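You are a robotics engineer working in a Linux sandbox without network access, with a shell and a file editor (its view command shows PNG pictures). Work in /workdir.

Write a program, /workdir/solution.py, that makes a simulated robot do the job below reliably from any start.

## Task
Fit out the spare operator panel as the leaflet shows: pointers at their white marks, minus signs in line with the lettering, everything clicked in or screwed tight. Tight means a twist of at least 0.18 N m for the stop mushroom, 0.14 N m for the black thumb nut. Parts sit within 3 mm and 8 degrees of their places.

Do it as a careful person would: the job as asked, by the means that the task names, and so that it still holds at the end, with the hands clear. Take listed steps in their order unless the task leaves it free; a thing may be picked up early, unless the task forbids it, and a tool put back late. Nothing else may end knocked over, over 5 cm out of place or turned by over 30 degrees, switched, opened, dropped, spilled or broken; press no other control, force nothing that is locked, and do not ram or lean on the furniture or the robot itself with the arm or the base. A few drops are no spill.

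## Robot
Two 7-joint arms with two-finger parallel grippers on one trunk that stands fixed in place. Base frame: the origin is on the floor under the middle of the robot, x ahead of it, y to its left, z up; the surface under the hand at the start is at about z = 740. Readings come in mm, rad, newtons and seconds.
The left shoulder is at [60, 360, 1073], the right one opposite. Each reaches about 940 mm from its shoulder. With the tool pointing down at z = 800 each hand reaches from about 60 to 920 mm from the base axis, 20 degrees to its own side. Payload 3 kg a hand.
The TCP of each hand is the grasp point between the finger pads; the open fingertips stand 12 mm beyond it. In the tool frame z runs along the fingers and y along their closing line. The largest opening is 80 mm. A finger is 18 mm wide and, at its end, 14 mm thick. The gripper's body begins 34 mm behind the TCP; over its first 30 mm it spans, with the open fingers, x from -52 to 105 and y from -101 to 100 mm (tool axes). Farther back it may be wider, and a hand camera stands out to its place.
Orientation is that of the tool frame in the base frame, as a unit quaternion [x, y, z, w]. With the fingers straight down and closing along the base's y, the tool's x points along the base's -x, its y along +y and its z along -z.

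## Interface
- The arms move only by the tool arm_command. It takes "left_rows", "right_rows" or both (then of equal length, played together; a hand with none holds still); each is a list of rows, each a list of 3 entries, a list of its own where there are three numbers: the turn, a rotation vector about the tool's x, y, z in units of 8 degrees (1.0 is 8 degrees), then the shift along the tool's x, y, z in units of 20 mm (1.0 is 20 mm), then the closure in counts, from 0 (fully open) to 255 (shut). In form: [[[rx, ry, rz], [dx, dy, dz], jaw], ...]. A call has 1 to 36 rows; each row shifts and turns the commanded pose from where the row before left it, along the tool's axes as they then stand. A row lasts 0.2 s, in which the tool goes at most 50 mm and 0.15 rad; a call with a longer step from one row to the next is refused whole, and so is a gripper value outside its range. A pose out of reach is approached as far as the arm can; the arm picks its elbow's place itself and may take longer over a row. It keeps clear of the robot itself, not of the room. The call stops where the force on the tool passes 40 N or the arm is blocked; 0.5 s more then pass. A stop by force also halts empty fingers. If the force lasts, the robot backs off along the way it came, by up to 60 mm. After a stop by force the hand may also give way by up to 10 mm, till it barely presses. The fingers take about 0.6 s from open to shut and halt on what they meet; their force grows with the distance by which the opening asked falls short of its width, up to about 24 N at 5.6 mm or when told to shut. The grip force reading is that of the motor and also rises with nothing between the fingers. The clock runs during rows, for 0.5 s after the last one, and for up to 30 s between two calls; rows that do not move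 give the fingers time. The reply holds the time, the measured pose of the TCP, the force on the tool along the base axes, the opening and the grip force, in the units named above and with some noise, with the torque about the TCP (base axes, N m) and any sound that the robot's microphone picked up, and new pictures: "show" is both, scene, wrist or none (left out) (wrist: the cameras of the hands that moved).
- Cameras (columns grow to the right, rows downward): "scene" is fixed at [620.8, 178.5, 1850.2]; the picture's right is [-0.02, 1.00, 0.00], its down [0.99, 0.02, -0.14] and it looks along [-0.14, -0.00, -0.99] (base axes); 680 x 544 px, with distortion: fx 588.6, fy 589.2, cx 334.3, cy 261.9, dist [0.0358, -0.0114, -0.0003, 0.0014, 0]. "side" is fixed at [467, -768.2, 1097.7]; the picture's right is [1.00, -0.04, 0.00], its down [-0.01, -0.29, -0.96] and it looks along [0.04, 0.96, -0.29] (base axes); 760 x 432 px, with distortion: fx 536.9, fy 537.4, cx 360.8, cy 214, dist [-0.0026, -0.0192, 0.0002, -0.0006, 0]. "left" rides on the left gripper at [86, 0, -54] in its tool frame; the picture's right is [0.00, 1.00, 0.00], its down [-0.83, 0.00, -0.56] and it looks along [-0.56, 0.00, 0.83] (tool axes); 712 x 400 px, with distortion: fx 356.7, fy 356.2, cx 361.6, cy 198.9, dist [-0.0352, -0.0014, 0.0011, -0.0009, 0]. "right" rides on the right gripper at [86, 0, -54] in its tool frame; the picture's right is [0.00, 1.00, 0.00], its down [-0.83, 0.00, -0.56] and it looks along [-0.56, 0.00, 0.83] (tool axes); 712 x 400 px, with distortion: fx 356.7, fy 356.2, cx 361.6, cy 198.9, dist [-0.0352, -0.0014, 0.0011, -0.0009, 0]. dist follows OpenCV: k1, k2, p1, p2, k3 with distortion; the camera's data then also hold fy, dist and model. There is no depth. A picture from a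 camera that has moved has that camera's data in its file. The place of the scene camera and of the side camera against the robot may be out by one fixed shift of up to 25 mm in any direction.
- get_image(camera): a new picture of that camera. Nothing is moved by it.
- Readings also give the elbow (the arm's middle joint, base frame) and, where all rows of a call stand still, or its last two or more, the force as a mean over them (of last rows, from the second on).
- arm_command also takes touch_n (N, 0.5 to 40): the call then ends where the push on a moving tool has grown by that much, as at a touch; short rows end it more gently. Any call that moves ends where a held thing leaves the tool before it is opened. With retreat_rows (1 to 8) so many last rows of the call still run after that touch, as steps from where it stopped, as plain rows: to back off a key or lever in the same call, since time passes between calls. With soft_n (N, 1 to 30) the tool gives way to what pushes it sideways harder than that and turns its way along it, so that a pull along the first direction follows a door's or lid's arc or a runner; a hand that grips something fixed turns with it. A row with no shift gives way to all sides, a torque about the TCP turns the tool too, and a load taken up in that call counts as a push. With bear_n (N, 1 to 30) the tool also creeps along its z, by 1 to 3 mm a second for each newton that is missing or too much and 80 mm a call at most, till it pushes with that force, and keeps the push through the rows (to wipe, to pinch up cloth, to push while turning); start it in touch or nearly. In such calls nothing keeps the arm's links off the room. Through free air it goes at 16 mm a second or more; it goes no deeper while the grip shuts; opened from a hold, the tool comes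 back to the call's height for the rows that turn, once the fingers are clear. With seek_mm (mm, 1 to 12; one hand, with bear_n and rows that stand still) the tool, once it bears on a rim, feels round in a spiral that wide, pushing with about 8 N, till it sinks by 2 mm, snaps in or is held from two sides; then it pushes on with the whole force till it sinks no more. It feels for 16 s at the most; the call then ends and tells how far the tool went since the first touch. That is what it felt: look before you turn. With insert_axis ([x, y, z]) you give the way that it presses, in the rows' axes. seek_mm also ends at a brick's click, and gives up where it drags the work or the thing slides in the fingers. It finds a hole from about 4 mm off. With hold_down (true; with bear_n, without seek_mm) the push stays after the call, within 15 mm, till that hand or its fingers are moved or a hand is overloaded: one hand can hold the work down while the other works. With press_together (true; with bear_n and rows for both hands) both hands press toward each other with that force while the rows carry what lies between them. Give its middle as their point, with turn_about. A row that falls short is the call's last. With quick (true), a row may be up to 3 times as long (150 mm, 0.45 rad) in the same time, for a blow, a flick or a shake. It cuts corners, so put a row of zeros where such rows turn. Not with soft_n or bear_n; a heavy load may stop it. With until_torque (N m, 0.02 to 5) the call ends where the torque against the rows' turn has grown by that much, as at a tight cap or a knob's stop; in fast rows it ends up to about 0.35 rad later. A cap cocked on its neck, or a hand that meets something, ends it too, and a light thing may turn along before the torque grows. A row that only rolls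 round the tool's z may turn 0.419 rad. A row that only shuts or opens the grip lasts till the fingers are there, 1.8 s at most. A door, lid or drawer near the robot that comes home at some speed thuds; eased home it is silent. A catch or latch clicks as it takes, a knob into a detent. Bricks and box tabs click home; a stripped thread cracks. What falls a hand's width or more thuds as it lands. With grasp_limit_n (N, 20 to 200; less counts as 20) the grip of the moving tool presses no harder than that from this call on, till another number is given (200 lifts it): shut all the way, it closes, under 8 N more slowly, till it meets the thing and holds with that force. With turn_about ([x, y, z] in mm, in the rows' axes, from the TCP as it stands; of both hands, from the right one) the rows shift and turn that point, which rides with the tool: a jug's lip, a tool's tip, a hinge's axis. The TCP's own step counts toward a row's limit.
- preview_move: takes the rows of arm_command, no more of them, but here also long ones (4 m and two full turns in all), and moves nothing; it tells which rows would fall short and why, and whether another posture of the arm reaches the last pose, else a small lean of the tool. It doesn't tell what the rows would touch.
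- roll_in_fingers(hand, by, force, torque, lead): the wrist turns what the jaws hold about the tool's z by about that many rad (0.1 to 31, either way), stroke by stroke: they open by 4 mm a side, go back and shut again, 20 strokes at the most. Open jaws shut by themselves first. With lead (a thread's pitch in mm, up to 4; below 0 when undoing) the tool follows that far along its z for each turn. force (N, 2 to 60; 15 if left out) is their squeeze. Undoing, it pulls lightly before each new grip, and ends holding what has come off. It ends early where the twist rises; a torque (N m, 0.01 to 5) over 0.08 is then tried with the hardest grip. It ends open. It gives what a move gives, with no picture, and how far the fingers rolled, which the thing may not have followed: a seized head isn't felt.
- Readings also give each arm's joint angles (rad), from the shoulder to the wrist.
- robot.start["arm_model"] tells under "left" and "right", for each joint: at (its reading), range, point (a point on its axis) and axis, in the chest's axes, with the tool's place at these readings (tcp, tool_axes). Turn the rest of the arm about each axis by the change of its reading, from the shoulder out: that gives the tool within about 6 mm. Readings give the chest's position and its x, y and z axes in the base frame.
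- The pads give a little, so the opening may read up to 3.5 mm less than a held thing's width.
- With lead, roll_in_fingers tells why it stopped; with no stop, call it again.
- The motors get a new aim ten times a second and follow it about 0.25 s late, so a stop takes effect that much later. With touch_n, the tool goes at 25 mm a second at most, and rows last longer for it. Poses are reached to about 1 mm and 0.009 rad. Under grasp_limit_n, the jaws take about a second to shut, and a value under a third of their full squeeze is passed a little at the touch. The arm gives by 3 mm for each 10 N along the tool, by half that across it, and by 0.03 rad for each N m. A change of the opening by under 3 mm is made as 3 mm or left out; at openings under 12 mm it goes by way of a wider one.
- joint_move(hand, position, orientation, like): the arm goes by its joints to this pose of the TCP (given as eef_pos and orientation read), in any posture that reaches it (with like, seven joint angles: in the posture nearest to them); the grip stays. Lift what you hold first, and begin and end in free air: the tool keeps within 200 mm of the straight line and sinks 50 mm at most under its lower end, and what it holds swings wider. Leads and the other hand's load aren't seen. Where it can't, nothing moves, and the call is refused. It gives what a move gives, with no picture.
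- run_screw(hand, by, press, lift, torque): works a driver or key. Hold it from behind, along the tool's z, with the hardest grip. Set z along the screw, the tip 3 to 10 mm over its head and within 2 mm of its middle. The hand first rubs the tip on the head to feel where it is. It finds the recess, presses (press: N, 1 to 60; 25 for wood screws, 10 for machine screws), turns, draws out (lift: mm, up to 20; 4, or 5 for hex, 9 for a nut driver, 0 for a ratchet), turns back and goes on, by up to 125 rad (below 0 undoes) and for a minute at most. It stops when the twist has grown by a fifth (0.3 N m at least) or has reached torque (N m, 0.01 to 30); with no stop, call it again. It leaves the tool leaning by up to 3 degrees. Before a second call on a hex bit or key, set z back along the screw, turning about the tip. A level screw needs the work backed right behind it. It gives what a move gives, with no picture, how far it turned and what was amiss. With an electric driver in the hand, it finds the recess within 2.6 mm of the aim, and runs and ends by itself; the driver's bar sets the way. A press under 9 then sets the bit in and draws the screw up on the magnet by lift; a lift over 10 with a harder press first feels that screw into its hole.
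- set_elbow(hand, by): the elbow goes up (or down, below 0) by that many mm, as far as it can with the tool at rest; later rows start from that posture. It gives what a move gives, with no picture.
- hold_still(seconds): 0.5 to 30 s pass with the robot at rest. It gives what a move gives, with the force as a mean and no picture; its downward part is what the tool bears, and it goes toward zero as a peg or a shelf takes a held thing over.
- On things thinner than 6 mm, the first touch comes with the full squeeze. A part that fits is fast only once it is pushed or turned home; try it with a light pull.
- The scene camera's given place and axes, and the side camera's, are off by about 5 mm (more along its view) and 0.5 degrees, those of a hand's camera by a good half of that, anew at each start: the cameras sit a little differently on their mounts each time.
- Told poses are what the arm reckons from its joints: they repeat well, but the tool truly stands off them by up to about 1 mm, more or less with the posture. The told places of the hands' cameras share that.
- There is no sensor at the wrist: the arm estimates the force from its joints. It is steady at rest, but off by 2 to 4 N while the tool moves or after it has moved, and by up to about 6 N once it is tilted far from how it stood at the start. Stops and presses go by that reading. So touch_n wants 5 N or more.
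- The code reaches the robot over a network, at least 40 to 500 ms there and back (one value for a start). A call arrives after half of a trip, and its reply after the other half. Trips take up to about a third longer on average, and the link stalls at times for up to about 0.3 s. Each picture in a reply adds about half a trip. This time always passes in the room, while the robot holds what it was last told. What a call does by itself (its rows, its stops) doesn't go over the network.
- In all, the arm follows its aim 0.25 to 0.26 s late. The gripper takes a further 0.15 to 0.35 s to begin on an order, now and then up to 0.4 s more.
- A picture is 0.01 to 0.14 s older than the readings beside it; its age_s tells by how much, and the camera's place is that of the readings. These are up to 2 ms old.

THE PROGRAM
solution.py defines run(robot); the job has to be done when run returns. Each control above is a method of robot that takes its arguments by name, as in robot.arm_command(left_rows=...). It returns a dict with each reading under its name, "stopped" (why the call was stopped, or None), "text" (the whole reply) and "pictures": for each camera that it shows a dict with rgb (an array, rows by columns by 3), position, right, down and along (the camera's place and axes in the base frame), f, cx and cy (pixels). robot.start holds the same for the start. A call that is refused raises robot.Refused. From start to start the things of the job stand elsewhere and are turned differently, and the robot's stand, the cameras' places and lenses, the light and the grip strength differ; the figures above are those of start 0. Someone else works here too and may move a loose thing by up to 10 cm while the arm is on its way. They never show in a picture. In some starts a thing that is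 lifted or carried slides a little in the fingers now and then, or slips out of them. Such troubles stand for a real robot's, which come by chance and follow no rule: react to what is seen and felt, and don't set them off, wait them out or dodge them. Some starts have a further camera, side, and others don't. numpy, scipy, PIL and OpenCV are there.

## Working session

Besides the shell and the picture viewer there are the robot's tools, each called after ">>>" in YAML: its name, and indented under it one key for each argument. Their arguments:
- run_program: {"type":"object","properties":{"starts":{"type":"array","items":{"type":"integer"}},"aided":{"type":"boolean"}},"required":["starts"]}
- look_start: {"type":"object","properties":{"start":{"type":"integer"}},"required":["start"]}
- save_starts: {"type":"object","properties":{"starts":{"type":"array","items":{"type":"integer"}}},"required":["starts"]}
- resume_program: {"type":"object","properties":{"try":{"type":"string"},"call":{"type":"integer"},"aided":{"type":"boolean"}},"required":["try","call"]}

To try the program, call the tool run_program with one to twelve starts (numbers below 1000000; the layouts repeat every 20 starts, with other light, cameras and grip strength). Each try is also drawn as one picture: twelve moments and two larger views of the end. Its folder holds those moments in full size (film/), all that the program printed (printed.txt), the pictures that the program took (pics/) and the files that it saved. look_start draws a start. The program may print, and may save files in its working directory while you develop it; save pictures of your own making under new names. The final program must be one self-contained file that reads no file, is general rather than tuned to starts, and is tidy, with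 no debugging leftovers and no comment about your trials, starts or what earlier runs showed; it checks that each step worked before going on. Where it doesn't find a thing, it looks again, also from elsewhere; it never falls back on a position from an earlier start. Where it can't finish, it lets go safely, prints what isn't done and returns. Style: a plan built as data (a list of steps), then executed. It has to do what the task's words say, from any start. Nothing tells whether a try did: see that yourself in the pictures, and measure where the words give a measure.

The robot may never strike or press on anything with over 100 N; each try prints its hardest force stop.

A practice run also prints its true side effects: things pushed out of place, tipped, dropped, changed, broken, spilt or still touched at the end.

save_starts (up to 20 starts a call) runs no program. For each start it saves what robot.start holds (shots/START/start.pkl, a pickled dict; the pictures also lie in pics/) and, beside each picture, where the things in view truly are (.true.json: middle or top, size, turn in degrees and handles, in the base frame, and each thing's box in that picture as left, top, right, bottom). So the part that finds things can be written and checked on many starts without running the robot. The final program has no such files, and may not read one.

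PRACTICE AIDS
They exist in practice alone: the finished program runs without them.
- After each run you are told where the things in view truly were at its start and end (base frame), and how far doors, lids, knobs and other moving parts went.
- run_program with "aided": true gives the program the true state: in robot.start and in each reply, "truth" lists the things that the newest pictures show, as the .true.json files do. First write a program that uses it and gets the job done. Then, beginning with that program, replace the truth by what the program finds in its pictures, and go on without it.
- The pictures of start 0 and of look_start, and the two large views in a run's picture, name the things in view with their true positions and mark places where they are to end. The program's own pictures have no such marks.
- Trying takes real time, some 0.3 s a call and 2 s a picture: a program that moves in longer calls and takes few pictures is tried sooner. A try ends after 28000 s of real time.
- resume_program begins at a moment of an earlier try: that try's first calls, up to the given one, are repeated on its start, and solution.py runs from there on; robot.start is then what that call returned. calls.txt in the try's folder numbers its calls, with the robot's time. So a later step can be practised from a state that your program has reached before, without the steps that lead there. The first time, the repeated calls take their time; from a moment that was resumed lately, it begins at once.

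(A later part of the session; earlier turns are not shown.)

```bash
cd /workdir/dev; cat src/65_plan.py
```

```text
# ---------------------------------------------------------------- room for the hand

def spread(xs, ys, zs):
    return np.array(list(product(xs, ys, zs)), float)


FINGER = np.vstack([spread((-9, -3, 3, 9), (0, 7, 14), (12, 4)), spread((-9, 0, 9), (16,), (-6,)),
                    spread((-10, 0, 10), (22,), (-14,)), spread((-10, 0, 10), (28,), (-22,))])
HAND_BODY = np.vstack([
    spread((-18, -6, 6, 18), np.linspace(-101, 101, 19), (-34,)), spread((-31, 31), np.linspace(-101, 101, 13), (-58, -85)),
    spread((-52, -41, -30), (-18, -6, 6, 18), (-43,)), spread((-52,), (-18, -6, 6, 18), (-54, -65, -77)),
    spread((70, 84, 98), (-22, -7, 7, 22), (-45,)), spread((110,), (-22, -7, 7, 22), (-64,)),
    *[ring(58, z, n=16) for z in (-100, -150, -200)]])
LOAD = np.vstack([ring(29, 14, n=8), ring(15, 28, n=8)])  # what a held part may take up
COLUMNS, DEPTHS = np.arange(-640, 641, 8), np.arange(120, 420, 4)
LEAFLET_LEAN, CARTON_TOP = 0.56, TABLE + 90


def hand_points(opening):
    finger = FINGER + [0, opening / 2, 0]
    return np.vstack([finger, finger * [1, -1, 1], HAND_BODY])


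class Room:
    """What the hand has to keep clear of."""

    def __init__(self):
        self.loose, self.fitted = [], []
        self.free = np.zeros((len(DEPTHS), len(COLUMNS)), bool)
        self.brown = self.free.copy()
        self.front, self.leaning = np.full(len(COLUMNS), DEPTHS[0]), np.zeros(len(COLUMNS), bool)

    def map_back(self, scene):
        """Note how far back the table is clear, and whether the leaning leaflet or a carton ends it."""
        cells = spread(DEPTHS, COLUMNS, (TABLE,)).reshape(*self.free.shape, 3)
        rgb, shown = scene.view.sample(scene.rgb, cells), scene.view.shows(cells)
        self.free |= shown & table_coloured(rgb)
        self.brown |= shown & (rgb[..., 0] > 1.35 * rgb[..., 2])
        taken = ~self.free
        for part in self.loose:
            taken &= np.hypot(*np.moveaxis(cells - part.middle, 2, 0)[:2]) > part.kind.radius + 18

        def share_behind(mask):
            return cv2.blur(np.float32(mask), (3, 12), anchor=(1, 0), borderType=cv2.BORDER_REPLICATE)

        starts = taken & (share_behind(taken) > 0.6)
        starts[-1] = True
        first = starts.argmax(0)
        self.front = minimum_filter1d(DEPTHS[first], 3)
        self.leaning = share_behind(self.brown)[first, np.arange(len(first))] < 0.2

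    def gaps(self, points, but=None):
        """The least distance of the points from each thing in the room, except the part given."""
        solids = np.array([(x, y, r, z) for x, y, r, z in POSTS]
                          + [(*part.middle[:2], np.hypot(*(part.points - part.middle)[:, :2].T).max(), part.points[:, 2].max())
                             for part in self.loose + self.fitted if part is not but])
        aside = np.hypot(points[:, :1] - solids[:, 0], points[:, 1:2] - solids[:, 1]) - solids[:, 2]
        blocks = [np.maximum((abs(points[:, :2]) - half).max(1), points[:, 2] - top).min()
                  for half, top in ((PANEL_HALF, 0), (FEET_HALF, TABLE + 5))]
        column = np.clip(np.round((points[:, 1] - COLUMNS[0]) / 8).astype(int), 0, len(COLUMNS) - 1)
        setback = np.where(self.leaning[column], LEAFLET_LEAN * (points[:, 2] - TABLE), 200 * (points[:, 2] > CARTON_TOP))
        return np.r_[np.maximum(aside, points[:, 2:] - solids[:, 3]).min(0), blocks, points[:, 2].min() - TABLE,
                     (self.front[column] + setback - points[:, 0]).min() - 4]

    def clearance(self, p, R):
        """How far the open hand, with what it may hold, keeps from everything."""
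        return self.gaps(np.vstack([hand_points(80), LOAD]) @ R.T + p).min()

    def crowding(self, p, R, opening, level, but):
        """A cost for how near the hand comes to things; infinite where it may touch one."""
        points = hand_points(opening) @ R.T + p
        tips = np.s_[:2 * len(FINGER), 2]
        points[tips] = np.maximum(points[tips], level + 7)  # the fingertips are meant to come near their level
        gaps = self.gaps(points, but)
        return np.inf if gaps.min() < 1.5 else 3 * np.exp(-gaps / 3).sum()

    def clear_spots(self, arm, but):
        """A few roomy places on the table that the arm reaches with ease."""
        spots = spread(range(-300, 101, 25), range(-425, 426, 25), (TABLE + 10,))
        room = np.array([np.delete(self.gaps(spot[None], but), -2).min() for spot in spots])
        reach = np.hypot(*(spots - arm.chain.points[0])[:, :2].T)
        merit = np.minimum(room, 130) - 0.4 * np.maximum(abs(reach - 540) - 60, 0) - 0.05 * abs(spots[:, 1])
        chosen = []
        for spot in spots[np.argsort(-merit), :2]:
            if len(chosen) < 3 and all(np.hypot(*(spot - other)) > 60 for other in chosen):
                chosen.append(spot)
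        return chosen


# ---------------------------------------------------------------- choosing grasps

PICK_PLAY, RELEASE_PLAY = 9, 6  # how much wider than a part the fingers open
TURNING_SPOTS = [(-8, 143), (-14, -146)]  # at the panel's ends, where a tipped hand has room below it


@dataclass(eq=False)
class Grasp:
    p: np.ndarray
    R: np.ndarray
    width: float
    doubt: float = 0  # a cost for being shallow or askew
    askew: bool = False


@dataclass(eq=False)
class Place:
    p: np.ndarray
    R: np.ndarray
    goal: Part    # where the part is to be
    short: float  # by how much the fingertips keep it from getting there


@dataclass(eq=False)
class Move:
    """One transfer of a part: goals(grasp) lists the poses in which it may be put down."""
    cost: float
    arm: Arm
    grasp: Grasp
    place: Place
    goals: object
    seats: bool


def lowest_tcp(R, level):
    """The height at which the fingertips just clear the level."""
    return level + 1.0 + 12 * abs(R[2, 2]) + 9 * abs(R[2, 0]) + 25 * abs(R[2, 1])


def pitch_of(R):
    return np.degrees(np.arccos(np.clip(-R[2, 2], -1, 1)))


def grasps(part, rough):
    """The ways to take a part from above with the jaws level; rough ones may leave it turned in the jaws."""
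    kind, axis, points = part.kind, part.R[:, 2], part.points
    lying = abs(axis[2]) < 0.8
    facing = heading(axis if lying else part.R[:, 0])
    for yaw in range(0, 360, 15):
        askew = abs(wrapped(yaw, 90)) if lying or kind.square else 0
        line = tool_axes(facing + yaw)[:, 1]
        across = (points - part.middle) @ line
        width, point = np.ptp(across), part.middle + line * (across.max() + across.min()) / 2
        if askew and not rough:
            continue
        if lying and yaw % 180 == 0:
            width, point = kind.width, part.p + axis * kind.waist
        elif axis[2] > 0.8:
            width, point = width if askew else kind.width, part.p + axis * kind.grip
        for pitch, lift in product(range(-45, 31, 5) if rough else range(-40, 31, 10), (0, 2.5, 5)):
            R = tool_axes(facing + yaw, pitch)
            z = max(point[2], lowest_tcp(R, part.level)) + lift
            if not lift or z < points[:, 2].max() + 7:
                yield Grasp(np.r_[point[:2], z], R, width, lift / 5 + askew / 10, askew > 0)


def spun(part, step=15):
    """The part turned about the vertical in all the ways that leave it looking the same."""
    return [Part(part.name, part.p, yawed(yaw) @ part.R) for yaw in range(0, 360, part.kind.period or step)]


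def tipped(part, grasp, spots, lean):
    """The part tipped about the jaws' line to within lean of its next resting attitude on the way to upright."""
    wanted = (part.kind.side if part.tilt > 140 else 0) + lean
    tips = [turn(grasp.R[:, 1] * sign * (part.tilt - wanted)) @ part.R for sign in (1, -1)]
    return [resting(part.name, xy, yawed(yaw - heading(grasp.R[:, 1])) @ R, 0 if over_panel(np.array(xy)) else TABLE)
            for R in tips if abs(R[2, 2] - np.cos(np.radians(wanted))) < 0.05 for xy in spots for yaw in range(0, 360, 15)]


class Planner:
    """Weighs grasps and places for one arm and one part by room, reach and lean of the hand."""

    def __init__(self, room, arm, part):
        self.room, self.arm, self.part, self.known = room, arm, part, {}

    def cost(self, p, R, opening, level, limit):
        """What a pose of the hand costs; only worked out in full if that is less than the limit."""
        cost = pitch_of(R) / 25 if pitch_of(R) < 79 else np.inf
        for term, work_out in (("room", lambda: self.room.crowding(p, R, opening, level, self.part)),
                               ("reach", lambda: self.arm.strain(p, R))):
            if cost >= limit:
                return np.inf
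            key = (term, np.r_[p * 2, R.ravel() * 100, opening].astype(int).tobytes())
                self.known[key] = work_out()
            cost += self.known[key]
        return cost

    def place(self, grasp, held, goals, limit=np.inf):
        """The best of the goals for a part that lies as held does in this grasp: cost and place."""
        best = limit, None
        for goal in goals:
            motion = goal.R @ held.R.T
            p, R = goal.p + motion @ (grasp.p - held.p), motion @ grasp.R
            level = max(goal.level, goal.points[:, 2].min())
            short = max(0, lowest_tcp(R, level) - 0.5 - p[2])
            if short < 4.5:
                p, cost = p + UP * short, short / 2 + (3 - np.trace(motion)) / 10 + np.linalg.norm(p - grasp.p) / 1000
                cost += self.cost(p, R, grasp.width + RELEASE_PLAY, level, best[0] - cost)
                if cost < best[0]:
                    best = cost, Place(p, R, goal, short)
        return best

    def transfer(self, part, goals, limit, seats=False, rough=False):
        """The best move of the part, lying thus, to one of its goals; None if none costs less than the limit."""
        def detour(grasp):
            return grasp.doubt + (3 - np.trace(self.arm.R.T @ grasp.R)) / 12 + np.linalg.norm(grasp.p - self.arm.p) / 1000

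        best = None
        for grasp in sorted(grasps(part, rough), key=lambda grasp: detour(grasp) + pitch_of(grasp.R) / 25):
            cost = detour(grasp)
            cost += self.cost(grasp.p, grasp.R, grasp.width + PICK_PLAY, part.level, limit - cost)
            if cost < limit:
                more, place = self.place(grasp, part, goals(grasp), limit - cost)
                if place:
                    best, limit = Move(cost + more, self.arm, grasp, place, goals, seats), cost + more - 0.1
        return best

    def onward(self, part, step, limit):
        """Seat the part if it is upright, else tip it up."""
        if part.tilt < 30:
            return self.transfer(part, lambda grasp: spun(step.home), limit, seats=True)
        return self.transfer(part, lambda grasp: tipped(part, grasp, TURNING_SPOTS, 0), limit)

    def aside(self, step, planners):
        """Move the part to a clear spot from which it is easy to go on."""
        part = self.part
        rests = [resting(part.name, xy, yawed(yaw) @ part.R, TABLE)
                 for xy in self.room.clear_spots(self.arm, part) for yaw in range(0, 360, 30)]
        while move := self.transfer(part, lambda grasp: rests, 20, rough=True):
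            rest = move.place.goal
            if any(planner.onward(rest, step, 8) for planner in planners):
                return replace(move, cost=move.cost + 8, goals=lambda grasp: [rest])
            rests.remove(rest)
        return None


def cheapest(moves):
    return min(filter(None, moves), key=lambda move: move.cost, default=None)


def choose(room, arms, part, step):
    """The next move for a part: onward if that is easy, else first aside; None if there is no way."""
    planners = [Planner(room, arm, part) for arm in arms]
    move = cheapest(planner.onward(part, step, 16) for planner in planners)
    if move and move.cost < 10:
        return move
    return cheapest([move] + [planner.aside(step, planners) for planner in planners])
```

```bash
cd /workdir/dev; cat src/70_job.py; cat dv.py
```

```text
# ---------------------------------------------------------------- the job

CRUISE = 80       # the TCP's least height for moves across
STIFFNESS = 2.4   # N for each mm that the arm is asked to go beyond what it meets
# Views of the panel: place along it, swivel of the hand, distance, pitch. The last three are spares.
PANEL_VIEWS = [(0, 0, 260, -28), (90, 0, 200, 0), (-80, 0, 200, 0), (-30, -70, 190, 0), (30, -140, 190, 0),
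               (30, 75, 190, 0), (0, 35, 230, -10), (0, -35, 230, -10), (0, -100, 230, 0)]
# Views of one side of the table: x, y, yaw, pitch.
SURVEY = [(100, 250, 0, -15), (-160, 250, 0, -25), (-130, 60, 0, -20), (60, 430, 0, -15)]
SEARCH = [(0, 60, 0, -10), (110, 40, 60, 0), (-90, 200, -90, -10), (120, 260, 90, -10), (-200, 430, 30, -15), (130, 500, 0, 0)]
SEATED = [[1, 0, 0, 0, 0, 0], [0, 1, 0, 0, 0, 0], [0, 0, 3, 0, 0, 0], [0, 0, 0, 0, 0, 20]]


class Job:
    def __init__(self, robot):
        self.arms = [Arm(robot, side) for side in ("left", "right")]
        self.room, self.todo = Room(), list(PLAN)
        self.astray = set()  # names of parts that may lie any way up
        self.active = None

    # ------------------------------------------------------------ getting about

    def travel(self, arm, p, R):
        """Up, across at a height where the hand is clear of everything, and down. One arm at a time is over the work."""
        if self.active not in (None, arm):
            self.park(self.active)
        self.active = arm
        for height in range(CRUISE, 261, 20):
            start, end = np.r_[arm.p[:2], max(height, arm.p[2])], np.r_[p[:2], max(height, p[2])]
            if all(self.room.clearance(*pose) > 6 for pose in arm.way(end, R, start, step=25)):
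                break
        for pose in (start, arm.R), (end, R):
            if not arm.is_at(*pose, 2, 1) and arm.move(*pose):
                raise Trouble("the hand met something on its way")
        if not arm.is_at(end, R, 8, 4):
            arm.rise(max(200 - arm.p[2], 1))
            arm.repose(np.r_[p[:2], max(200, p[2])], R)
        if not arm.is_at(p, R, 2, 1) and arm.move(p, R, step=25, touch_n=15):
            raise Trouble("the hand met something on its way down")

    def park(self, arm):
        self.active = None
        self.travel(arm, *arm.calibration.local(np.array([350, 540 * arm.sign, 1070]), tool_axes(30 * arm.sign)))
        self.active = None

    def view_of(self, arm, target, distance, yaw, pitch):
        """Look at a point, with the tool swung further outward if that is what it takes to get there."""
        poses = [looking_at(np.array(target, float), distance, yaw, pitch + extra) for extra in range(0, 31, 5)]
        arm.open_to(80)
        self.travel(arm, *next((pose for pose in poses if arm.margin(*pose) > 0.1), poses[0]))
        return arm.look()

    # ------------------------------------------------------------ looking

    def measure_panel(self):
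        """Views of the holes from several sides tell each arm the panel's pose and how its camera sits."""
        for arm in self.arms:
            self.park(arm)
        for arm, y in zip(self.arms * 2, (30, -30, 250, -250)):
            score, middle, yaw = find_panel(self.view_of(arm, (0, y, 0), 420, 0, -18))
            if score > 0.38:
                break
        else:
            raise Trouble("the panel wasn't found")
        rough = Calibration(np.zeros(6), ROUGH_PANEL + middle, yaw)
        for each in sorted(self.arms, key=lambda each: each is not arm):
            each.adopt(rough)
            views, misfit = [], np.inf
            for along, swivel, distance, pitch in PANEL_VIEWS:
                target = np.array([-10, along * each.sign, 0])
                views.append(self.view_of(each, target, distance, each.bearing(target) + swivel * each.sign, pitch))
                if len(views) >= 6:
                    calibration, misfit = calibrate(views, rough)
                    if misfit < 0.35:
                        break
            else:
                raise Trouble(f"the {each.side} arm couldn't measure the panel")
            note("calibrated", each.side, calibration.origin, "%.2f %.2f" % (calibration.yaw, misfit))  # dev
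            each.adopt(calibration)

    def observe(self, view, close=False):
        """Bring the list of loose parts up to date with a view. A close one overrules what was seen before."""
        scene, wanted = Scene(view, self.room.fitted), [step.name for step in self.todo]
        seen = scene.find(dict.fromkeys(wanted), self.astray)
        if close:
            known = [part for part in self.room.loose if not any(overlap(part, other) for other in seen) and not scene.lacks(part)]
            self.room.loose = distinct(seen + known)
        else:
            self.room.loose = distinct(seen + self.room.loose, wanted)
        return scene

    def survey(self, stations, until=None):
        """Look over the table; with until, only till a part of that name is known."""
        scenes = []
        for arm in sorted(self.arms, key=lambda arm: arm is not self.active):
            for x, y, yaw, pitch in stations:
                scenes.append(self.observe(self.view_of(arm, (x, y * arm.sign, TABLE), 410, yaw * arm.sign, pitch)))
                if any(part.name == until for part in self.room.loose):
                    return scenes
        return scenes

    def nearest(self, step):
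        """The loose part for a step; looks again, and from elsewhere, if none is known."""
        for stations, astray in (((), False), (SURVEY, False), (SEARCH, True), (SURVEY, True)):
            if astray:
                self.astray.add(step.name)
            self.survey(stations, step.name)
            parts = [part for part in self.room.loose if part.name == step.name]
            if parts:
                return min(parts, key=lambda part: part.level * -9 + np.linalg.norm(part.p - step.home.p) - 500 * part.match)
        raise Trouble(f"no {step.name} was found")

    def sight(self, arm, part):
        """Look at a part from close by and measure how it lies; None if it is no longer there."""
        view = arm.look()
        self.observe(view, close=True)
        same = [other for other in self.room.loose if other.name == part.name and view.shows(other.middle)]
        part = min(same, key=lambda other: np.linalg.norm(other.p - part.p), default=None)
        if part:
            part.p, part.R, share = fit_edges([view], part.kind, part.p, part.R, ON_LEVEL)
            keep("sight", arm, view, part)  # dev
            note("   sight", part.middle, "tilt %.0f match %.2f share %.2f" % (part.tilt, part.match, share), against_truth(arm, part))  # dev
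        return part

    # ------------------------------------------------------------ taking

    def size_up(self, step):
        """Find the part, choose a move and go over it, till a close look bears the choice out."""
        part = None
        for _ in range(6):
            checked = part is not None
            part = part or self.nearest(step)
            move = choose(self.room, [self.active] if checked else self.arms, part, step) or choose(self.room, self.arms, part, step)
            if move is None:
                self.room.loose.remove(part)
                raise Trouble(f"there is no way to take the {part.name}")
            arm, grasp = move.arm, move.grasp
            note("  move", arm.side, part.middle, "cost %.1f yaw %.0f pitch %.0f w %.0f doubt %.1f -> %s pitch %.0f" % (move.cost, heading(grasp.R[:, 1]) - 90, -np.degrees(np.arcsin(grasp.R[2, 0])), grasp.width, grasp.doubt, move.place.goal.p, pitch_of(move.place.R)))  # dev
            over = grasp.p + grasp.R[:, 2] * (CRUISE - grasp.p[2]) / grasp.R[2, 2]
            if checked and arm is self.active and arm.is_at(over, grasp.R, 60, 25):
                return part, move
            arm.open_to(grasp.width + PICK_PLAY + 20)
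            self.travel(arm, over, grasp.R)
            part = self.sight(arm, part)
        raise Trouble(f"the {step.name} couldn't be made out")

    def take(self, part, move):
        """Grip the part and lift it; gives its pose in the tool's frame."""
        arm, grasp = move.arm, move.grasp
        clear = lowest_tcp(grasp.R, part.points[:, 2].max() + 5) - grasp.p[2]
        arm.open_to(grasp.width + PICK_PLAY)
        self.travel(arm, grasp.p + UP * clear, grasp.R)
        arm.settle(grasp.p + UP * clear, grasp.R)
        view = arm.look()
        seen = Scene(view, self.room.fitted).placed(part, 8)
        p, R, share = fit_edges([view], part.kind, part.p, part.R, ON_LEVEL)
        keep("near", arm, view, part)  # dev
        note("   near", p - part.p, "turn %.1f share %.2f match %.2f" % (turn_of(R @ part.R.T)[2], share, seen.match), seen.p - part.p, against_truth(arm, Part(part.name, p, R)))  # dev
        if seen.match < 0.25 or np.linalg.norm(seen.p - part.p) > 4 or np.linalg.norm(p - part.p) > 3:
            raise Trouble(f"the {part.name} isn't where it was")
        motion = R @ part.R.T if part.kind.period or part.tilt > 30 else np.eye(3)
        at, axes, R = p + motion @ (grasp.p - part.p), motion @ grasp.R, motion @ part.R
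        arm.settle(at + UP * clear, axes)
        if arm.move(at, axes, step=4, rest=1, touch_n=9):
            arm.troubled.append((grasp.p, grasp.R))
            raise Trouble(f"the fingers met something on their way to the {part.name}")
        arm.set_fingers(0)
        note("   grip", arm.p - at, "w %.1f of %.1f" % (arm.opening, grasp.width), arm.force)  # dev
        if not (part.kind.width if grasp.askew else grasp.width) - 3.5 < arm.opening < grasp.width + 1.5:
            arm.troubled.append((grasp.p, grasp.R))
            arm.set_fingers(grasp.width + PICK_PLAY)
            raise Trouble(f"the {part.name} wasn't gripped as meant")
        self.room.loose.remove(part)
        arm.hold = Part(part.name, (p - at + (at - arm.p) @ (np.eye(3) - np.outer(arm.R[:, 1], arm.R[:, 1]))) @ arm.R, arm.R.T @ R)
        arm.grip = arm.opening

    def check_hold(self, arm):
        """See whether the part is still in the fingers, and where."""
        name = arm.hold.name
        if arm.opening < 0.5 * arm.grip:
            arm.hold = None
            self.astray.add(name)
            raise Trouble(f"the {name} slipped out of the fingers")
        view, held, line = arm.look(), arm.held, arm.R[:, 1]
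        ray = (held.middle - view.eye) / np.linalg.norm(held.middle - view.eye)
        leeway = [np.r_[3 * np.cross(line, ray), 0, 0, 0], np.r_[line, 0, 0, 0], np.r_[0, 0, 0, 3 * line]]
        p, R, share = fit_edges([view], held.kind, held.p, held.R, leeway, (12, 8, 6, 4, 3, 2, 2, 1.5))
        keep("hold", arm, view, held)  # dev
        note("   hold", (p + R[:, 2] * held.kind.height / 2 - held.middle) @ arm.R, turn_of(R @ held.R.T) @ arm.R, "share %.2f w %.1f" % (share, arm.opening), against_truth(arm, held, arm.R))  # dev

    # ------------------------------------------------------------ putting down

    def bring(self, arm, goals, above):
        """Carry the held part to so far above the best of its goals; gives the place."""
        for look in (True, False):
            place = Planner(self.room, arm, None).place(Grasp(arm.p, arm.R, arm.grip), arm.held, goals)[1]
            if place is None:
                raise Trouble(f"the {arm.hold.name} can't be put down as it is held")
            goals = [place.goal]
            hover = place.p + UP * (above - place.short)
            self.travel(arm, hover, place.R)
            arm.settle(hover, place.R)
            if look:
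                self.check_hold(arm)
        return place

    def let_go(self, arm):
        if arm.force[2] > 4:
            arm.rise(arm.force[2] / STIFFNESS - 1)
        arm.set_fingers(arm.opening + 1 + RELEASE_PLAY)
        arm.hold = None

    def set_down(self, arm, goals):
        place = self.bring(arm, goals, 8)
        arm.move(place.p - UP * 2.5, place.R, step=1.5, rest=1, touch_n=7)
        note("   down", arm.p - place.p, arm.force, "short %.1f" % place.short)  # dev
        self.let_go(arm)
        arm.move(arm.p - arm.R[:, 2] * 30 * (pitch_of(arm.R) > 45) + UP * 4, step=10)
        self.room.loose.append(replace(place.goal, score=1, match=1))
        self.astray.add(place.goal.name)

    def seat(self, arm, step):
        """Bring the held part into its hole or onto its post, and push it home if it clicks."""
        place = self.bring(arm, spun(step.home), step.mouth - step.seat + 8)
        depth = {"click": 2.5, "lay": -1, "screw": step.thread - step.seat - 1}[step.means]
        clicks = arm.clicks
        arm.move(place.p + UP * max(depth - place.short, -0.5), place.R, step=2.5, rest=1, touch_n=8)
        note("   in", arm.p - place.p, arm.force, "underside %.1f short %.1f" % (arm.held.p[2], place.short))  # dev
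        if arm.held.p[2] > step.mouth - 2.5:
            arm.play(arm.still(3), bear_n=10, seek_mm=4, insert_axis=(-arm.R[2]).tolist())
            note("   seek", arm.p - place.p, arm.force, arm.reply["text"][-300:])  # dev
            if arm.held.p[2] > step.mouth - 2.5:
                raise Trouble(f"the {step.name} didn't go in")
        if step.means == "click":
            arm.rise(place.p[2] - arm.p[2] - (step.effort - max(arm.force[2], 0)) / STIFFNESS, step=1.5, rest=2)
            note("   push", arm.p - place.p, arm.force, "clicks", arm.clicks - clicks)  # dev
            if arm.clicks == clicks and arm.force[2] < step.effort + 4:
                arm.rise((arm.force[2] - step.effort - 6) / STIFFNESS, step=1.5, rest=2)
                note("   push more", arm.p - place.p, arm.force, "clicks", arm.clicks - clicks)  # dev
        self.let_go(arm)
        if step.means == "click" and arm.clicks == clicks:
            self.press(arm, step)
        if step.means == "screw":
            self.screw(arm, step)

    def press(self, arm, step):
        """Push a part home from above with the shut fingers."""
        top = step.home.p + UP * (step.home.kind.height + 12)
        planner = Planner(self.room, arm, None)
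        R = min((tool_axes(yaw) for yaw in range(0, 360, 15)), key=lambda R: planner.cost(top, R, 0, top[2] - 12, np.inf))
        self.travel(arm, top + UP * 25, R)
        arm.set_fingers(0)
        arm.settle(top + UP * 25, R)
        arm.move(top, R, step=2.5, rest=1, touch_n=8)
        arm.rise(top[2] - arm.p[2] - (step.effort + 4 - max(arm.force[2], 0)) / STIFFNESS, step=1.5, rest=2)
        note("   press", arm.p - top, arm.force)  # dev
        arm.rise(25)

    def screw(self, arm, step):
        """Turn a part that sits on its thread, a turn at a time, till it is tight."""
        kind, rolled = step.home.kind, 0
        R = turn(swing(arm.R[:, 2], -UP)) @ arm.R
        while rolled < (step.thread - step.seat) / step.lead * 2 * np.pi + 20:
            underside = max(step.thread - rolled * step.lead / (2 * np.pi), step.seat)
            arm.settle(np.r_[step.xy, underside + kind.grip], R)
            arm.read(arm.robot.roll_in_fingers(hand=arm.side, by=6.3, force=15, torque=step.effort, lead=step.lead))
            note("   roll", arm.p - np.r_[step.xy, underside + kind.grip], [l for l in arm.reply["text"].splitlines() if "rolled" in l], arm.joints)  # dev
            arm.open_to(arm.opening + 1)
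            if "rose to the torque" in arm.reply["text"]:
                return
            rolled, R = rolled + 6.3, turn(swing(arm.R[:, 2], -UP)) @ arm.R
        raise Trouble(f"the {step.name} didn't get tight")

    def is_home(self, view, step):
        home = step.home
        p, R, share = fit_edges([view], home.kind, home.p, home.R, SEATED)
        match = Scene(view, self.room.fitted, step.xy).placed(home, 1).match
        keep("home", self.active, view, home)  # dev
        note("   home", p - home.p, "turn %.1f share %.2f match %.2f" % (turn_of(R @ home.R.T)[2], share, match), against_truth(self.active, home))  # dev
        return True

    # ------------------------------------------------------------ the steps

    def fit(self, step):
        """Move the step's part on till it is seated and seen to be home."""
        for _ in range(6):
            part, move = self.size_up(step)
            arm = move.arm
            self.take(part, move)
            if not move.seats:
                self.set_down(arm, [move.place.goal])
                continue
            self.seat(arm, step)
            arm.rise(CRUISE - arm.p[2])
            if not self.is_home(arm.look(), step):
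                raise Trouble(f"the {step.name} isn't home")
            return
        raise Trouble(f"the {step.name} couldn't be stood upright")

    def recover(self):
        """Put down whatever is held and lift the hand clear."""
        arm = self.active
        if arm and arm.hold:
            held = arm.held
            self.set_down(arm, [resting(held.name, xy, yawed(yaw) @ held.R, TABLE)
                                for xy in self.room.clear_spots(arm, None) for yaw in range(0, 360, 30)])

    def carry_out(self):
        self.measure_panel()
        for scene in self.survey(SURVEY):
            self.room.map_back(scene)
        note("survey", len(self.room.loose), "parts")  # dev
        while self.todo:
            step = self.todo[0]
            for attempt in range(8):
                note("STEP", step.name, step.xy, "attempt", attempt, "t", max(arm.reply["time"] for arm in self.arms))  # dev
                try:
                    self.fit(step)
                    break
                except Trouble as trouble:
                    print(f"Trying again: {trouble}.")
                    self.recover()
            else:
                raise Trouble(f"the {step.name} couldn't be fitted")
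            self.room.fitted.append(self.todo.pop(0).home)


def run(robot):
    job = Job(robot)
    try:
        job.carry_out()
    except Trouble as trouble:
        print(f"Stopped: {trouble}.")
    if job.active:
        job.park(job.active)
    print("Not done: " + ", ".join(step.name for step in job.todo) if job.todo else "The panel is fitted out.")
from lib import *
import pickle,time,glob,json,sys,os
from PIL import Image
np.set_printoptions(suppress=True,linewidth=200,precision=2)
def loadpic(path):
    path=path.replace('.png','')
    d=json.load(open(path+'.json')); d['rgb']=np.array(Image.open(path+'.png').convert('RGB')); return d
def grid(ims,cols,path='/tmp/m.png'):
    h=max(m.shape[0] for m in ims); w=max(m.shape[1] for m in ims)
    ims=[np.pad(m,((0,h-m.shape[0]),(0,w-m.shape[1]),(0,0))) for m in ims]
    while len(ims)%cols: ims.append(ims[0]*0)
    Image.fromarray(np.vstack([np.hstack(ims[i:i+cols]) for i in range(0,len(ims),cols)])).save(path)
NAME={'hand feed wheel':'hand wheel','pointer knob':'knob','white plus keycap':'plus keycap','yellow minus keycap':'minus keycap'}
def true_part(t,cal):
    n=NAME.get(t['name'],t['name'].replace('lamp ','').replace('push ',''))
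    R=yawed(t['yaw']+(90 if n=='knob' else 0))
    if 'lens' in n: R=yawed(t['yaw']+90)@turn([0,94,0])
    p=np.array(t['centre'])-R[:,2]*t['size'][2]/2-cal.origin.round(-1)*[1,1,0]-[0,0,786]
    return Part(n,p,R)
def datasets(only=None):
    for f in sorted(glob.glob('/workdir/runs/01[456]_start*/data.pkl'),key=lambda f:int(f.split('start')[1].split('/')[0])%20):
        s=int(f.split('start')[1].split('/')[0])
        if s in (22,28) or (only and s%20 not in only): continue
        d=pickle.load(open(f,'rb')); d['start']=s; d['dir']=f[:-8]; d['C']={}
        for side in ('left','right'):
            c=Calibration(*d['cal'][side]); top=np.mgrid[-80:81:4,-160:161:4,0:1][...,0].T
            V=[View(loadpic(f),80,c) for f in sorted(glob.glob(d['dir']+'pics/*%s.png'%side))[2:6]]
            c.grey=np.median(np.vstack([v.sample(v.rgb,top)[v.shows(top)] for v in V]),0); d['C'][side]=c
        d['truth']=[true_part(t,c) for t in json.load(open('/workdir/shots/%d/pics/000_scene.true.json'%(s%20)))['things']]
        d['V']=[View(p,w,d['C'][side]) for side,p,w in d['views']]
        yield d
def crop(v,part,size=100,outline=True,text=''):
    c=v.project(part.middle); sc=size/(70*v.scale(part.middle))
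    M=np.array([[sc,0,size/2-c[0]*sc],[0,sc,size/2-c[1]*sc]]); m=cv2.warpAffine(v.rgb,M,(size,size),flags=cv2.INTER_CUBIC)
    m=(255*(m/255.)**0.75).astype(np.uint8)
    if outline:
        P,_,_=model_edges(v,part.kind.shape,part.p,part.R)
        for q in v.project(P)@M[:,:2].T+M[:,2]: cv2.circle(m,(int(q[0]*16),int(q[1]*16)),6,(0,255,0),-1,cv2.LINE_AA,4)
    for i,t in enumerate(text.split('\n')): cv2.putText(m,t,(1,9+10*i),0,0.33,(255,255,0),1)
    return m
def kept(run):
    """yield tag, view, part, truth, time for a run folder"""
    metas={}
    for f in glob.glob('/workdir/runs/%s/pics/*.json'%run):
        if 'true' in f: continue
        metas.setdefault(tuple(np.round(json.load(open(f))['position'],1)),[]).append(f[:-5])
    used={}
    for tag,side,pos,w,c,name,p,R,truth,t in pickle.load(open('/workdir/runs/%s/kept.pkl'%run,'rb')):
        k=tuple(np.round(pos,1)); fs=sorted(metas.get(k,[]))
        if not fs: continue
        i=used.get(k,0); used[k]=i+1; f=fs[min(i,len(fs)-1)]
        yield Kept(tag,f,w,Calibration(*c),Part(name,p,R),truth,t,run)
class Kept:
    def __init__(s,tag,f,w,c,part,truth,t,run): s.tag,s.f,s.w,s.c,s.part,s.truth,s.t,s.run=tag,f,w,c,part,truth,t,run
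    @cached_property
    def view(s): return View(loadpic(s.f),s.w,s.c)
    @property
    def true(s):
        T=[true_part(t,s.c) for t in s.truth or []]; T=[t for t in T if t.name==s.part.name]
        return min(T,key=lambda t:np.linalg.norm(t.p-s.part.p),default=None)
def runs(prefix): return sorted(os.path.basename(f) for f in glob.glob('/workdir/runs/%s_start*'%prefix) if os.path.exists(f+'/kept.pkl'))
```

View /workdir/start0/pics/000_scene.png

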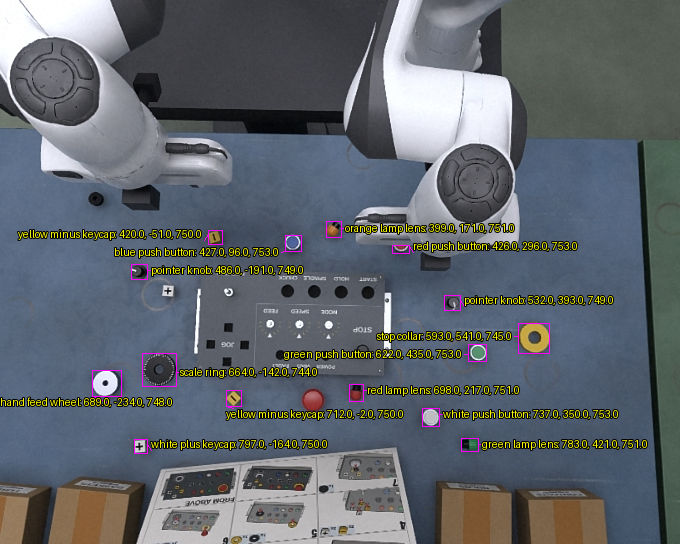

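```bash
cd /workdir; ls; ls runs | tail -12; ls runs/018_start1 | head -20; ls dev; cat runs/018_start2/printed.txt | cut -c1-220 | head -150
```

```text
dev
pics
runs
shots
solution.py
start0
016_start42
016_start48
017_start0
017_start3
018_start1
018_start14
018_start2
018_start4
018_start5
018_start6
018_start7
018_start9
calls.txt
film
film.png
kept.pkl
pics
printed.txt
solution.py
__pycache__
base.py
build.sh
cal0.npy
cal0.py
crop.py
dv.py
exp.py
fitshape.py
geo.py
lib.py
mont.py
p1.py
panel0.py
panels.npy
src
t_col.py
t_find.py
t_ik.py
t_knob.py
t_none.py
t_plan.py
vis.py
x_data.py
x_few.py
calibrated left [630.   48.  785.4] -0.09 0.18
calibrated right [630.2  50.5 785.3] -0.18 0.16
survey 19 parts
STEP green lens (53, 62) attempt 0 t 83.9
  move left [-138.6  153.8  -34.8] cost 9.7 yaw -21 pitch -0 w 22 doubt 0.0 -> [-313.   -45.   -33.9] pitch 0
   sight [-136.3  154.6  -34.8] tilt 94 match 0.90 share 0.88 | true-est [ 0.3  0.4 -0.2] dyaw 11.2 tilt 94
  move left [-136.3  154.6  -34.8] cost 9.4 yaw -18 pitch -0 w 22 doubt 0.0 -> [-313.3  -45.6  -33.9] pitch 0
   near [0.3 0.3 0. ] turn -0.1 share 0.65 match 0.93 [-0.7  0.9  0. ] | true-est [ 0.1  0.1 -0.2] dyaw 11.3 tilt 94
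   grip [0.5 0.6 0.8] w 20.5 of 22.0 [0.4 0.9 0.6]
   hold [-0.4 -0.9 -0.6] [0.  1.2 0. ] share 0.59 w 20.5 | true-est [-0.4 -1.  -0.6] dyaw 12.1 tilt 94
   stopped: stopped in row 9 (left hand): the force on the tool changed by as much as was asked; the c [-295.5  -51.3  -33.3] [0.1 0.9 1.2]
   down [ 0.5  0.1 -1.1] [0.1 0.9 1.2] short 0.0
  move left [-300.   -50.   -34.8] cost 5.2 yaw -18 pitch -40 w 22 doubt 0.0 -> [ -8. 143.   0.] pitch 54
   sight [-300.1  -52.1  -34.8] tilt 94 match 0.87 share 0.79 | true-est [ 0.1  0.1 -0.2] dyaw 10.5 tilt 94
  move left [-300.1  -52.1  -34.8] cost 5.4 yaw -17 pitch -40 w 22 doubt 0.0 -> [ -8. 143.   0.] pitch 54
   near [0.3 0.4 0. ] turn -0.6 share 0.87 match 0.91 [-0.2  0.4  0. ] | true-est [-0.2 -0.2 -0.2] dyaw 11.1 tilt 94
   grip [-0.2 -0.7  0.3] w 20.8 of 22.0 [2.  0.8 3.3]
   hold [-0.1 -0.4 -0.2] [-0.   0.7 -0. ] share 0.77 w 20.8 | true-est [ 0.2 -0.4  1.3] dyaw -164.1 tilt 3
   stopped: stopped in row 8 (left hand): the force on the tool changed by as much as was asked; the c [-10.4 147.6  18.4] [-0.7  2.3  0.3]
   down [ 0.3 -0.1  0.8] [-0.7  2.3  0.3] short 0.0
  move left [ -8. 143.  14.] cost 0.7 yaw -60 pitch -0 w 22 doubt 0.0 -> [ 53.   62.  -10.3] pitch 0
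   sight [ -7.9 141.5  14. ] tilt 0 match 0.97 share 0.87 | true-est [-0.1  0.5  0. ] dyaw 135.9 tilt 0
  move left [ -7.9 141.5  14. ] cost 0.7 yaw -60 pitch -0 w 22 doubt 0.0 -> [ 53.   62.  -10.3] pitch 0
   near [-0.1  0.4  0. ] turn -2.9 share 0.72 match 0.95 [-0.2  1.   0. ] | true-est [-0.1  0.1  0. ] dyaw 138.8 tilt 0
   grip [-0.3  0.3  0. ] w 20.5 of 22.0 [0.5 0.8 1.8]
   hold [ 0.3 -0.2  0.4] [ 0.  -1.1  0. ] share 0.71 w 20.5 | true-est [-0.  -1.3 -0. ] dyaw 135.1 tilt 0
   in [0.3 0.2 2.7] [1.4 2.1 1.8] underside -7.6 short 0.0
    ['heard: snap']
   push [0.5 0.4 0.2] [-8.   5.6 18.3] clicks 1
   home [ 0.9 -0.5 -1.4] turn 2.0 share 0.90 match 0.91 | true-est [0.  0.  0.3] dyaw 150.0 tilt 0
STEP orange lens (53, 22) attempt 0 t 208.1
  move right [152.6 -64.1 -34.8] cost 10.9 yaw -174 pitch -5 w 29 doubt 0.0 -> [-223.5   86.1  -33.9] pitch 5
   sight [153.  -63.2 -34.8] tilt 94 match 0.90 share 0.78 | true-est [-1.  -0.8 -0.2] dyaw 12.9 tilt 94
  move right [153.  -63.2 -34.8] cost 10.0 yaw -189 pitch -5 w 29 doubt 0.0 -> [-227.2   86.2  -33.9] pitch 5
   near [-0.4  0.2  0. ] turn 0.3 share 0.71 match 0.95 [-0.5 -0.6  0. ] | true-est [-0.6 -1.1 -0.2] dyaw 12.6 tilt 94
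   grip [ 0.4 -0.1  0.3] w 27.2 of 28.6 [-0.6  0.5  4.4]
   hold [-0.4  0.1 -0.7] [ 0.  -0.4 -0. ] share 0.37 w 27.2 | true-est [ 1.1 -1.7 -2. ] dyaw -10.4 tilt 86
   stopped: stopped in row 9 (right hand): the force on the tool changed by as much as was asked; the  [-225.    99.7  -32.1] [-1.3 -1.4  2.3]
   down [-0.4 -0.1 -0.2] [-1.3 -1.4  2.3] short 0.0
  move right [-225.   100.   -34.8] cost 5.5 yaw -99 pitch 20 w 22 doubt 0.0 -> [ -14. -146.    0.] pitch 74
   sight [-224.2  103.4  -34.8] tilt 94 match 0.87 share 0.72 | true-est [ 1.2  0.6 -0.2] dyaw 10.7 tilt 94
  move right [-224.2  103.4  -34.8] cost 5.5 yaw -101 pitch 20 w 22 doubt 0.0 -> [ -14. -146.    0.] pitch 74
   near [ 0.4 -0.5  0. ] turn 1.9 share 0.64 match 0.87 [-0. -0.  0.] | true-est [ 1.2  1.  -0.2] dyaw 8.8 tilt 94
   grip [-1.  -0.   0.5] w 20.5 of 22.0 [-0.7  0.7  0.3]
   hold [-0.3 -1.4 -0.5] [-0.   4.4  0. ] share 0.93 w 20.5 | true-est [-0.6 -0.9 -0.4] dyaw -153.2 tilt 1
   stopped: stopped in row 7 (right hand): the force on the tool changed by as much as was asked; the  [ -16.5 -151.    18.6] [-1.8 -0.8  0.2]
   down [-0.  -0.7  1.1] [-1.8 -0.8  0.2] short 0.0
  move right [ -14. -146.   14.] cost 1.1 yaw -60 pitch -0 w 22 doubt 0.0 -> [ 53.   22.  -10.3] pitch 0
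   sight [ -14.7 -145.9   14. ] tilt 0 match 1.00 share 0.80 | true-est [-0.3 -0.1 -0. ] dyaw -153.9 tilt 0
  move right [ -14.7 -145.9   14. ] cost 1.0 yaw -59 pitch -0 w 22 doubt 0.0 -> [ 53.   22.  -10.3] pitch 0
   near [ 0.  -0.1  0. ] turn 3.2 share 0.82 match 0.94 [-0.  -0.6 -0. ] | true-est [-0.4  0.1 -0. ] dyaw -157.1 tilt 0
   grip [-0.1 -0.1 -0.3] w 20.5 of 22.0 [-1.5  0.5  1.7]
   hold [ 0.1 -0.2  0.2] [-0.  -1.5  0. ] share 0.88 w 20.5 | true-est [-0.9  0.3  0.2] dyaw -153.7 tilt 0
   in [-0.3  0.4  3.2] [-1.9 -0.1 -0.9] underside -7.1 short 0.0
   push [-0.2  0.7  1.5] [-7.6 -3.  15.6] clicks 0
    ['heard: snap']
   push more [-0.4  0.7  0.7] [-13.3  -8.1  23.2] clicks 1
   home [-0.2  0.3  1.4] turn -5.8 share 0.82 match 0.94 | true-est [0.  0.  0.3] dyaw -94.0 tilt 0
STEP red lens (53, -18) attempt 0 t 353.9
  move left [110.7 229.9 -34.8] cost 10.0 yaw 24 pitch -0 w 22 doubt 0.0 -> [-287.2  -44.3  -33.9] pitch 0
   sight [110.1 231.2 -34.8] tilt 94 match 0.90 share 0.81 | true-est [-0.1 -1.2 -0.2] dyaw 11.5 tilt 94
  move left [110.1 231.2 -34.8] cost 9.5 yaw 25 pitch -0 w 22 doubt 0.0 -> [-287.4  -44.   -33.9] pitch 0
   near [-0.6  0.2  0. ] turn 1.2 share 0.85 match 0.94 [-0.5 -0.2  0. ] | true-est [ 0.3 -1.1 -0.2] dyaw 10.3 tilt 94
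   grip [-0.3  0.3 -0.5] w 20.5 of 22.0 [-0.7  0.7  0.8]
   hold [-0.4 -0.8 -0.6] [-0.   0.5  0. ] share 1.00 w 20.5 | true-est [ 0.6 -1.  -0.5] dyaw 7.6 tilt 94
   stopped: stopped in row 9 (left hand): the force on the tool changed by as much as was asked; the c [-303.5  -52.2  -33.4] [-0.2  1.6  2.3]
   down [ 0.2 -0.4  0.1] [-0.2  1.6  2.3] short 0.0
  move left [-300.   -50.   -34.8] cost 5.6 yaw -155 pitch -40 w 22 doubt 0.0 -> [ -8. 143.   0.] pitch 54
   sight [-299.1  -52.5  -34.8] tilt 94 match 0.88 share 0.84 | true-est [-0.9 -0.5 -0.2] dyaw 10.9 tilt 94
  move left [-299.1  -52.5  -34.8] cost 5.4 yaw -155 pitch -40 w 22 doubt 0.0 -> [ -8. 143.   0.] pitch 54
   near [-0.9 -0.   0. ] turn 0.7 share 0.87 match 0.92 [-1.1 -0.1  0. ] | true-est [-0.  -0.4 -0.2] dyaw 10.3 tilt 94
   grip [ 0.2 -0.2  0.2] w 20.5 of 22.0 [-1.5  0.4 -0.7]
   hold [0.2 0.5 0.3] [-0.  -1.4 -0. ] share 0.78 w 20.5 | true-est [0.9 0.6 1.8] dyaw -153.1 tilt 0
   stopped: stopped in row 8 (left hand): the force on the tool changed by as much as was asked; the c [ -6.3 148.5  19.2] [0.6 2.8 3. ]
   down [0.3 0.4 1.7] [0.6 2.8 3. ] short 0.0
  move left [ -8. 143.  14.] cost 0.9 yaw -105 pitch -0 w 22 doubt 0.0 -> [ 53.  -18.  -10.3] pitch 0
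   sight [ -7.5 141.8  14. ] tilt 0 match 0.98 share 0.87 | true-est [0.5 0.2 0. ] dyaw 105.8 tilt 0
  move left [ -7.5 141.8  14. ] cost 0.8 yaw -109 pitch -0 w 22 doubt 0.0 -> [ 53.  -18.  -10.3] pitch 0
   near [ 0.1 -0.2  0. ] turn 2.5 share 0.75 match 0.98 [0.2 0.5 0. ] | true-est [0.5 0.5 0. ] dyaw 103.3 tilt 0
   grip [-0.2 -0.5  0.6] w 20.5 of 22.0 [0.4 0.8 1.2]
   hold [0.1 0.5 0.1] [ 0.  -0.5  0. ] share 0.42 w 20.5 | true-est [1.  0.9 0.1] dyaw 105.9 tilt 0
   stopped: stopped in row 8 (left hand): the force on the tool changed by as much as was asked; the c [ 52.7 -18.6  23.9] [ 0.3  1.4 -0.8]
   in [-0.2 -0.1  8.6] [ 0.3  1.4 -0.8] underside -1.7 short 0.0
   stopped: stopped in row 3 (left hand): it sank and bears again, or is held from two sides; the comm [ 52.3 -18.8  16.7] [0.1 0.3 1.2]
   seek [-0.6 -0.3  1.4] [0.1 0.3 1.2]  [2.793, -3.84]
the left tool went since the first touch: [-0.3, 0.0, -6.8]
chest position: [0.1, -0.0, 1072.9]
chest axes: [[1.0, 0.0, 0.0], [0.0, 1.0, 0.0], [0.0, 0.0, 1.0]]
stopped in row 3 (left hand): it sank and bears again, or is held from two sides; the commanded pose is now the measured one
    ['heard: snap']
   push [-0.7 -0.3  0.3] [-7.6  5.7 18.2] clicks 1
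   home [ 0.2 -0.7 -0.7] turn -4.6 share 0.90 match 0.97 | true-est [0.  0.  0.3] dyaw 106.0 tilt 0
STEP green button (-60, 135) attempt 0 t 493.4
  move left [-83.6 448.4 -32.5] cost 1.4 yaw -105 pitch -0 w 30 doubt 0.0 -> [-60. 135. -12.] pitch 0
   sight [-83.7 448.4 -32.5] tilt 0 match 0.83 share 0.60 | true-est [-0.3 -0.4 -0.5] dyaw -112.9 tilt 0
  move left [-83.7 448.4 -32.5] cost 1.0 yaw -103 pitch -0 w 30 doubt 0.0 -> [-60. 135. -12.] pitch 0
   near [ 0.1 -0.   0. ] turn -0.6 share 0.00 match -0.97 [  5.3 -13.1   0. ] | true-est [-48.4  41.6  -0.5] dyaw -115.3 tilt 0
Trying again: the green button isn't where it was.
STEP green button (-60, 135) attempt 1 t 509.1
  move left [-83.7 448.4 -32.5] cost 0.9 yaw -103 pitch -0 w 30 doubt 0.0 -> [-60. 135. -12.] pitch 0
   sight [-131.3  488.8  -32.5] tilt 0 match 0.84 share 0.68 | true-est [-0.7  1.2 -0.5] dyaw -114.7 tilt 0
  move left [-131.3  488.8  -32.5] cost 1.0 yaw -104 pitch -0 w 30 doubt 0.0 -> [-60. 135. -12.] pitch 0
   sight [-132.3  489.2  -32.5] tilt 0 match 0.83 share 0.60 | true-est [ 0.3  0.8 -0.5] dyaw -114.7 tilt 0
  move left [-132.3  489.2  -32.5] cost 1.0 yaw -104 pitch -0 w 30 doubt 0.0 -> [-60. 135. -12.] pitch 0
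   near [ 0.1 -0.4  0. ] turn 0.9 share 0.61 match 0.80 [ 0. -0.  0.] | true-est [ 0.2  1.2 -0.5] dyaw -115.6 tilt 0
   grip [ 0.3 -0.   0. ] w 28.5 of 30.0 [-0.3  0.6  1.3]
   hold [0.1 1.  0.1] [ 0.   1.9 -0. ] share 0.56 w 28.5 | true-est [ 0.1  0.9 -0.5] dyaw -114.9 tilt 0
   stopped: stopped in row 7 (left hand): the force on the tool changed by as much as was asked; the c [-60.2 135.1  24. ] [ 0.2  0.9 -0.2]
   in [-0.2  0.1 10. ] [ 0.2  0.9 -0.2] underside -2.0 short 0.0
   stopped: stopped in row 3 (left hand): it sank and bears again, or is held from two sides; the comm [-60.9 135.3  15.2] [0.7 1.  0.1]
   seek [-0.9  0.3  1.2] [0.7 1.  0.1] [2.793, -4.363]
the left tool went since the first touch: [-0.6, 0.5, 0.2]
chest position: [-0.1, -0.2, 1073.1]
chest axes: [[1.0, 0.0, 0.0], [0.0, 1.0, 0.0], [0.0, 0.0, 1.0]]
stopped in row 3 (left hand): it sank and bears again, or is held from two sides; the commanded pose is now the measured one
    ['heard: snap']
   push [-0.9 -0.3 -0.1] [-5.7  4.1 23.1] clicks 1
   home [-0.8 -1.5 -2.2] turn -2.7 share 0.64 match 0.73 | true-est [0.  0.  0.5] dyaw -115.0 tilt 0
STEP red button (-60, 87) attempt 0 t 554.8
  move left [-169.1  -45.3  -32.5] cost 1.0 yaw -105 pitch -0 w 30 doubt 0.0 -> [-60.  87. -12.] pitch 0
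   sight [-168.8  -42.1  -32.5] tilt 0 match 0.83 share 0.53 | true-est [-0.2 -0.9 -0.5] dyaw 71.7 tilt 0
  move left [-168.8  -42.1  -32.5] cost 0.8 yaw -107 pitch -0 w 30 doubt 0.0 -> [-60.  87. -12.] pitch 0
   near [-0.1 -0.1  0. ] turn -3.6 share 0.46 match 0.77 [-0.3 -0.9  0. ] | true-est [-0.2 -0.8 -0.5] dyaw 75.3 tilt 0
   grip [ 0.2 -0.   0.1] w 28.5 of 30.0 [-0.1  1.3  1.6]
   hold [-0.1  0.6 -0.1] [ 0.  -1.4  0. ] share 0.51 w 28.5 | true-est [-0.3  0.8  0.4] dyaw 71.9 tilt 0
   stopped: stopped in row 6 (left hand): the force on the tool changed by as much as was asked; the c [-60.1  87.2  24.2] [0.3 1.  1. ]
   in [-0.1  0.2 10.1] [0.3 1.  1. ] underside -1.9 short 0.0
    ['heard: snap']
   stopped: stopped in row 3 (left hand): it sank and bears again, or is held from two sides; the comm [-60.6  87.4  14.5] [-0.8  2.3  0.2]
   seek [-0.6  0.4  0.4] [-0.8  2.3  0.2] 9]
the left tool went since the first touch: [-0.5, 0.2, -9.6]
chest position: [-0.1, -0.1, 1073.0]
chest axes: [[1.0, 0.0, 0.0], [0.0, 1.0, 0.0], [0.0, 0.0, 1.0]]
heard: snap
stopped in row 3 (left hand): it sank and bears again, or is held from two sides; the commanded pose is now the measured one
   push [-0.5  0.4  0.4] [-7.1  5.8 20.8] clicks 1
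   home [-0.5 -1.3 -2.2] turn -3.4 share 0.70 match 0.81 | true-est [0.  0.  0.5] dyaw 72.0 tilt 0
STEP white button (-60, 39) attempt 0 t 592.0
  move left [ 34.9 308.4 -32.5] cost 1.1 yaw -105 pitch -0 w 30 doubt 0.0 -> [-60.  39. -12.] pitch 0
   sight [ 34.1 308.4 -32.5] tilt 0 match 0.82 share 0.51 | true-est [ 0.9  0.6 -0.5] dyaw -102.9 tilt 0
  move left [ 34.1 308.4 -32.5] cost 0.9 yaw -106 pitch -0 w 30 doubt 0.0 -> [-60.  39. -12.] pitch 0
   near [ 0.2 -0.1  0. ] turn 2.3 share 0.58 match 0.75 [0.5 0.4 0. ] | true-est [ 0.8  0.7 -0.5] dyaw -105.2 tilt 0
   grip [-0.3  0.1  0.5] w 28.5 of 30.0 [-0.6  0.5  0.4]
   hold [-0.   0.6 -0. ] [0. 1. 0.] share 0.70 w 28.5 | true-est [ 1.   0.4 -0.6] dyaw -102.7 tilt 0
   stopped: stopped in row 7 (left hand): the force on the tool changed by as much as was asked; the c [-60.5  38.4  23.8] [-0.6  0.8  0.2]
   in [-0.5 -0.6  9.3] [-0.6  0.8  0.2] underside -2.7 short 0.0
    ['heard: snap']
   push [-1.  -0.6 -0.1] [-6.2  2.7 21. ] clicks 1
   home [-0.7 -1.3 -2.9] turn 0.6 share 0.82 match 0.50 | true-est [0.  0.  0.5] dyaw -102.0 tilt 0
STEP blue button (-60, -9) attempt 0 t 634.3
```

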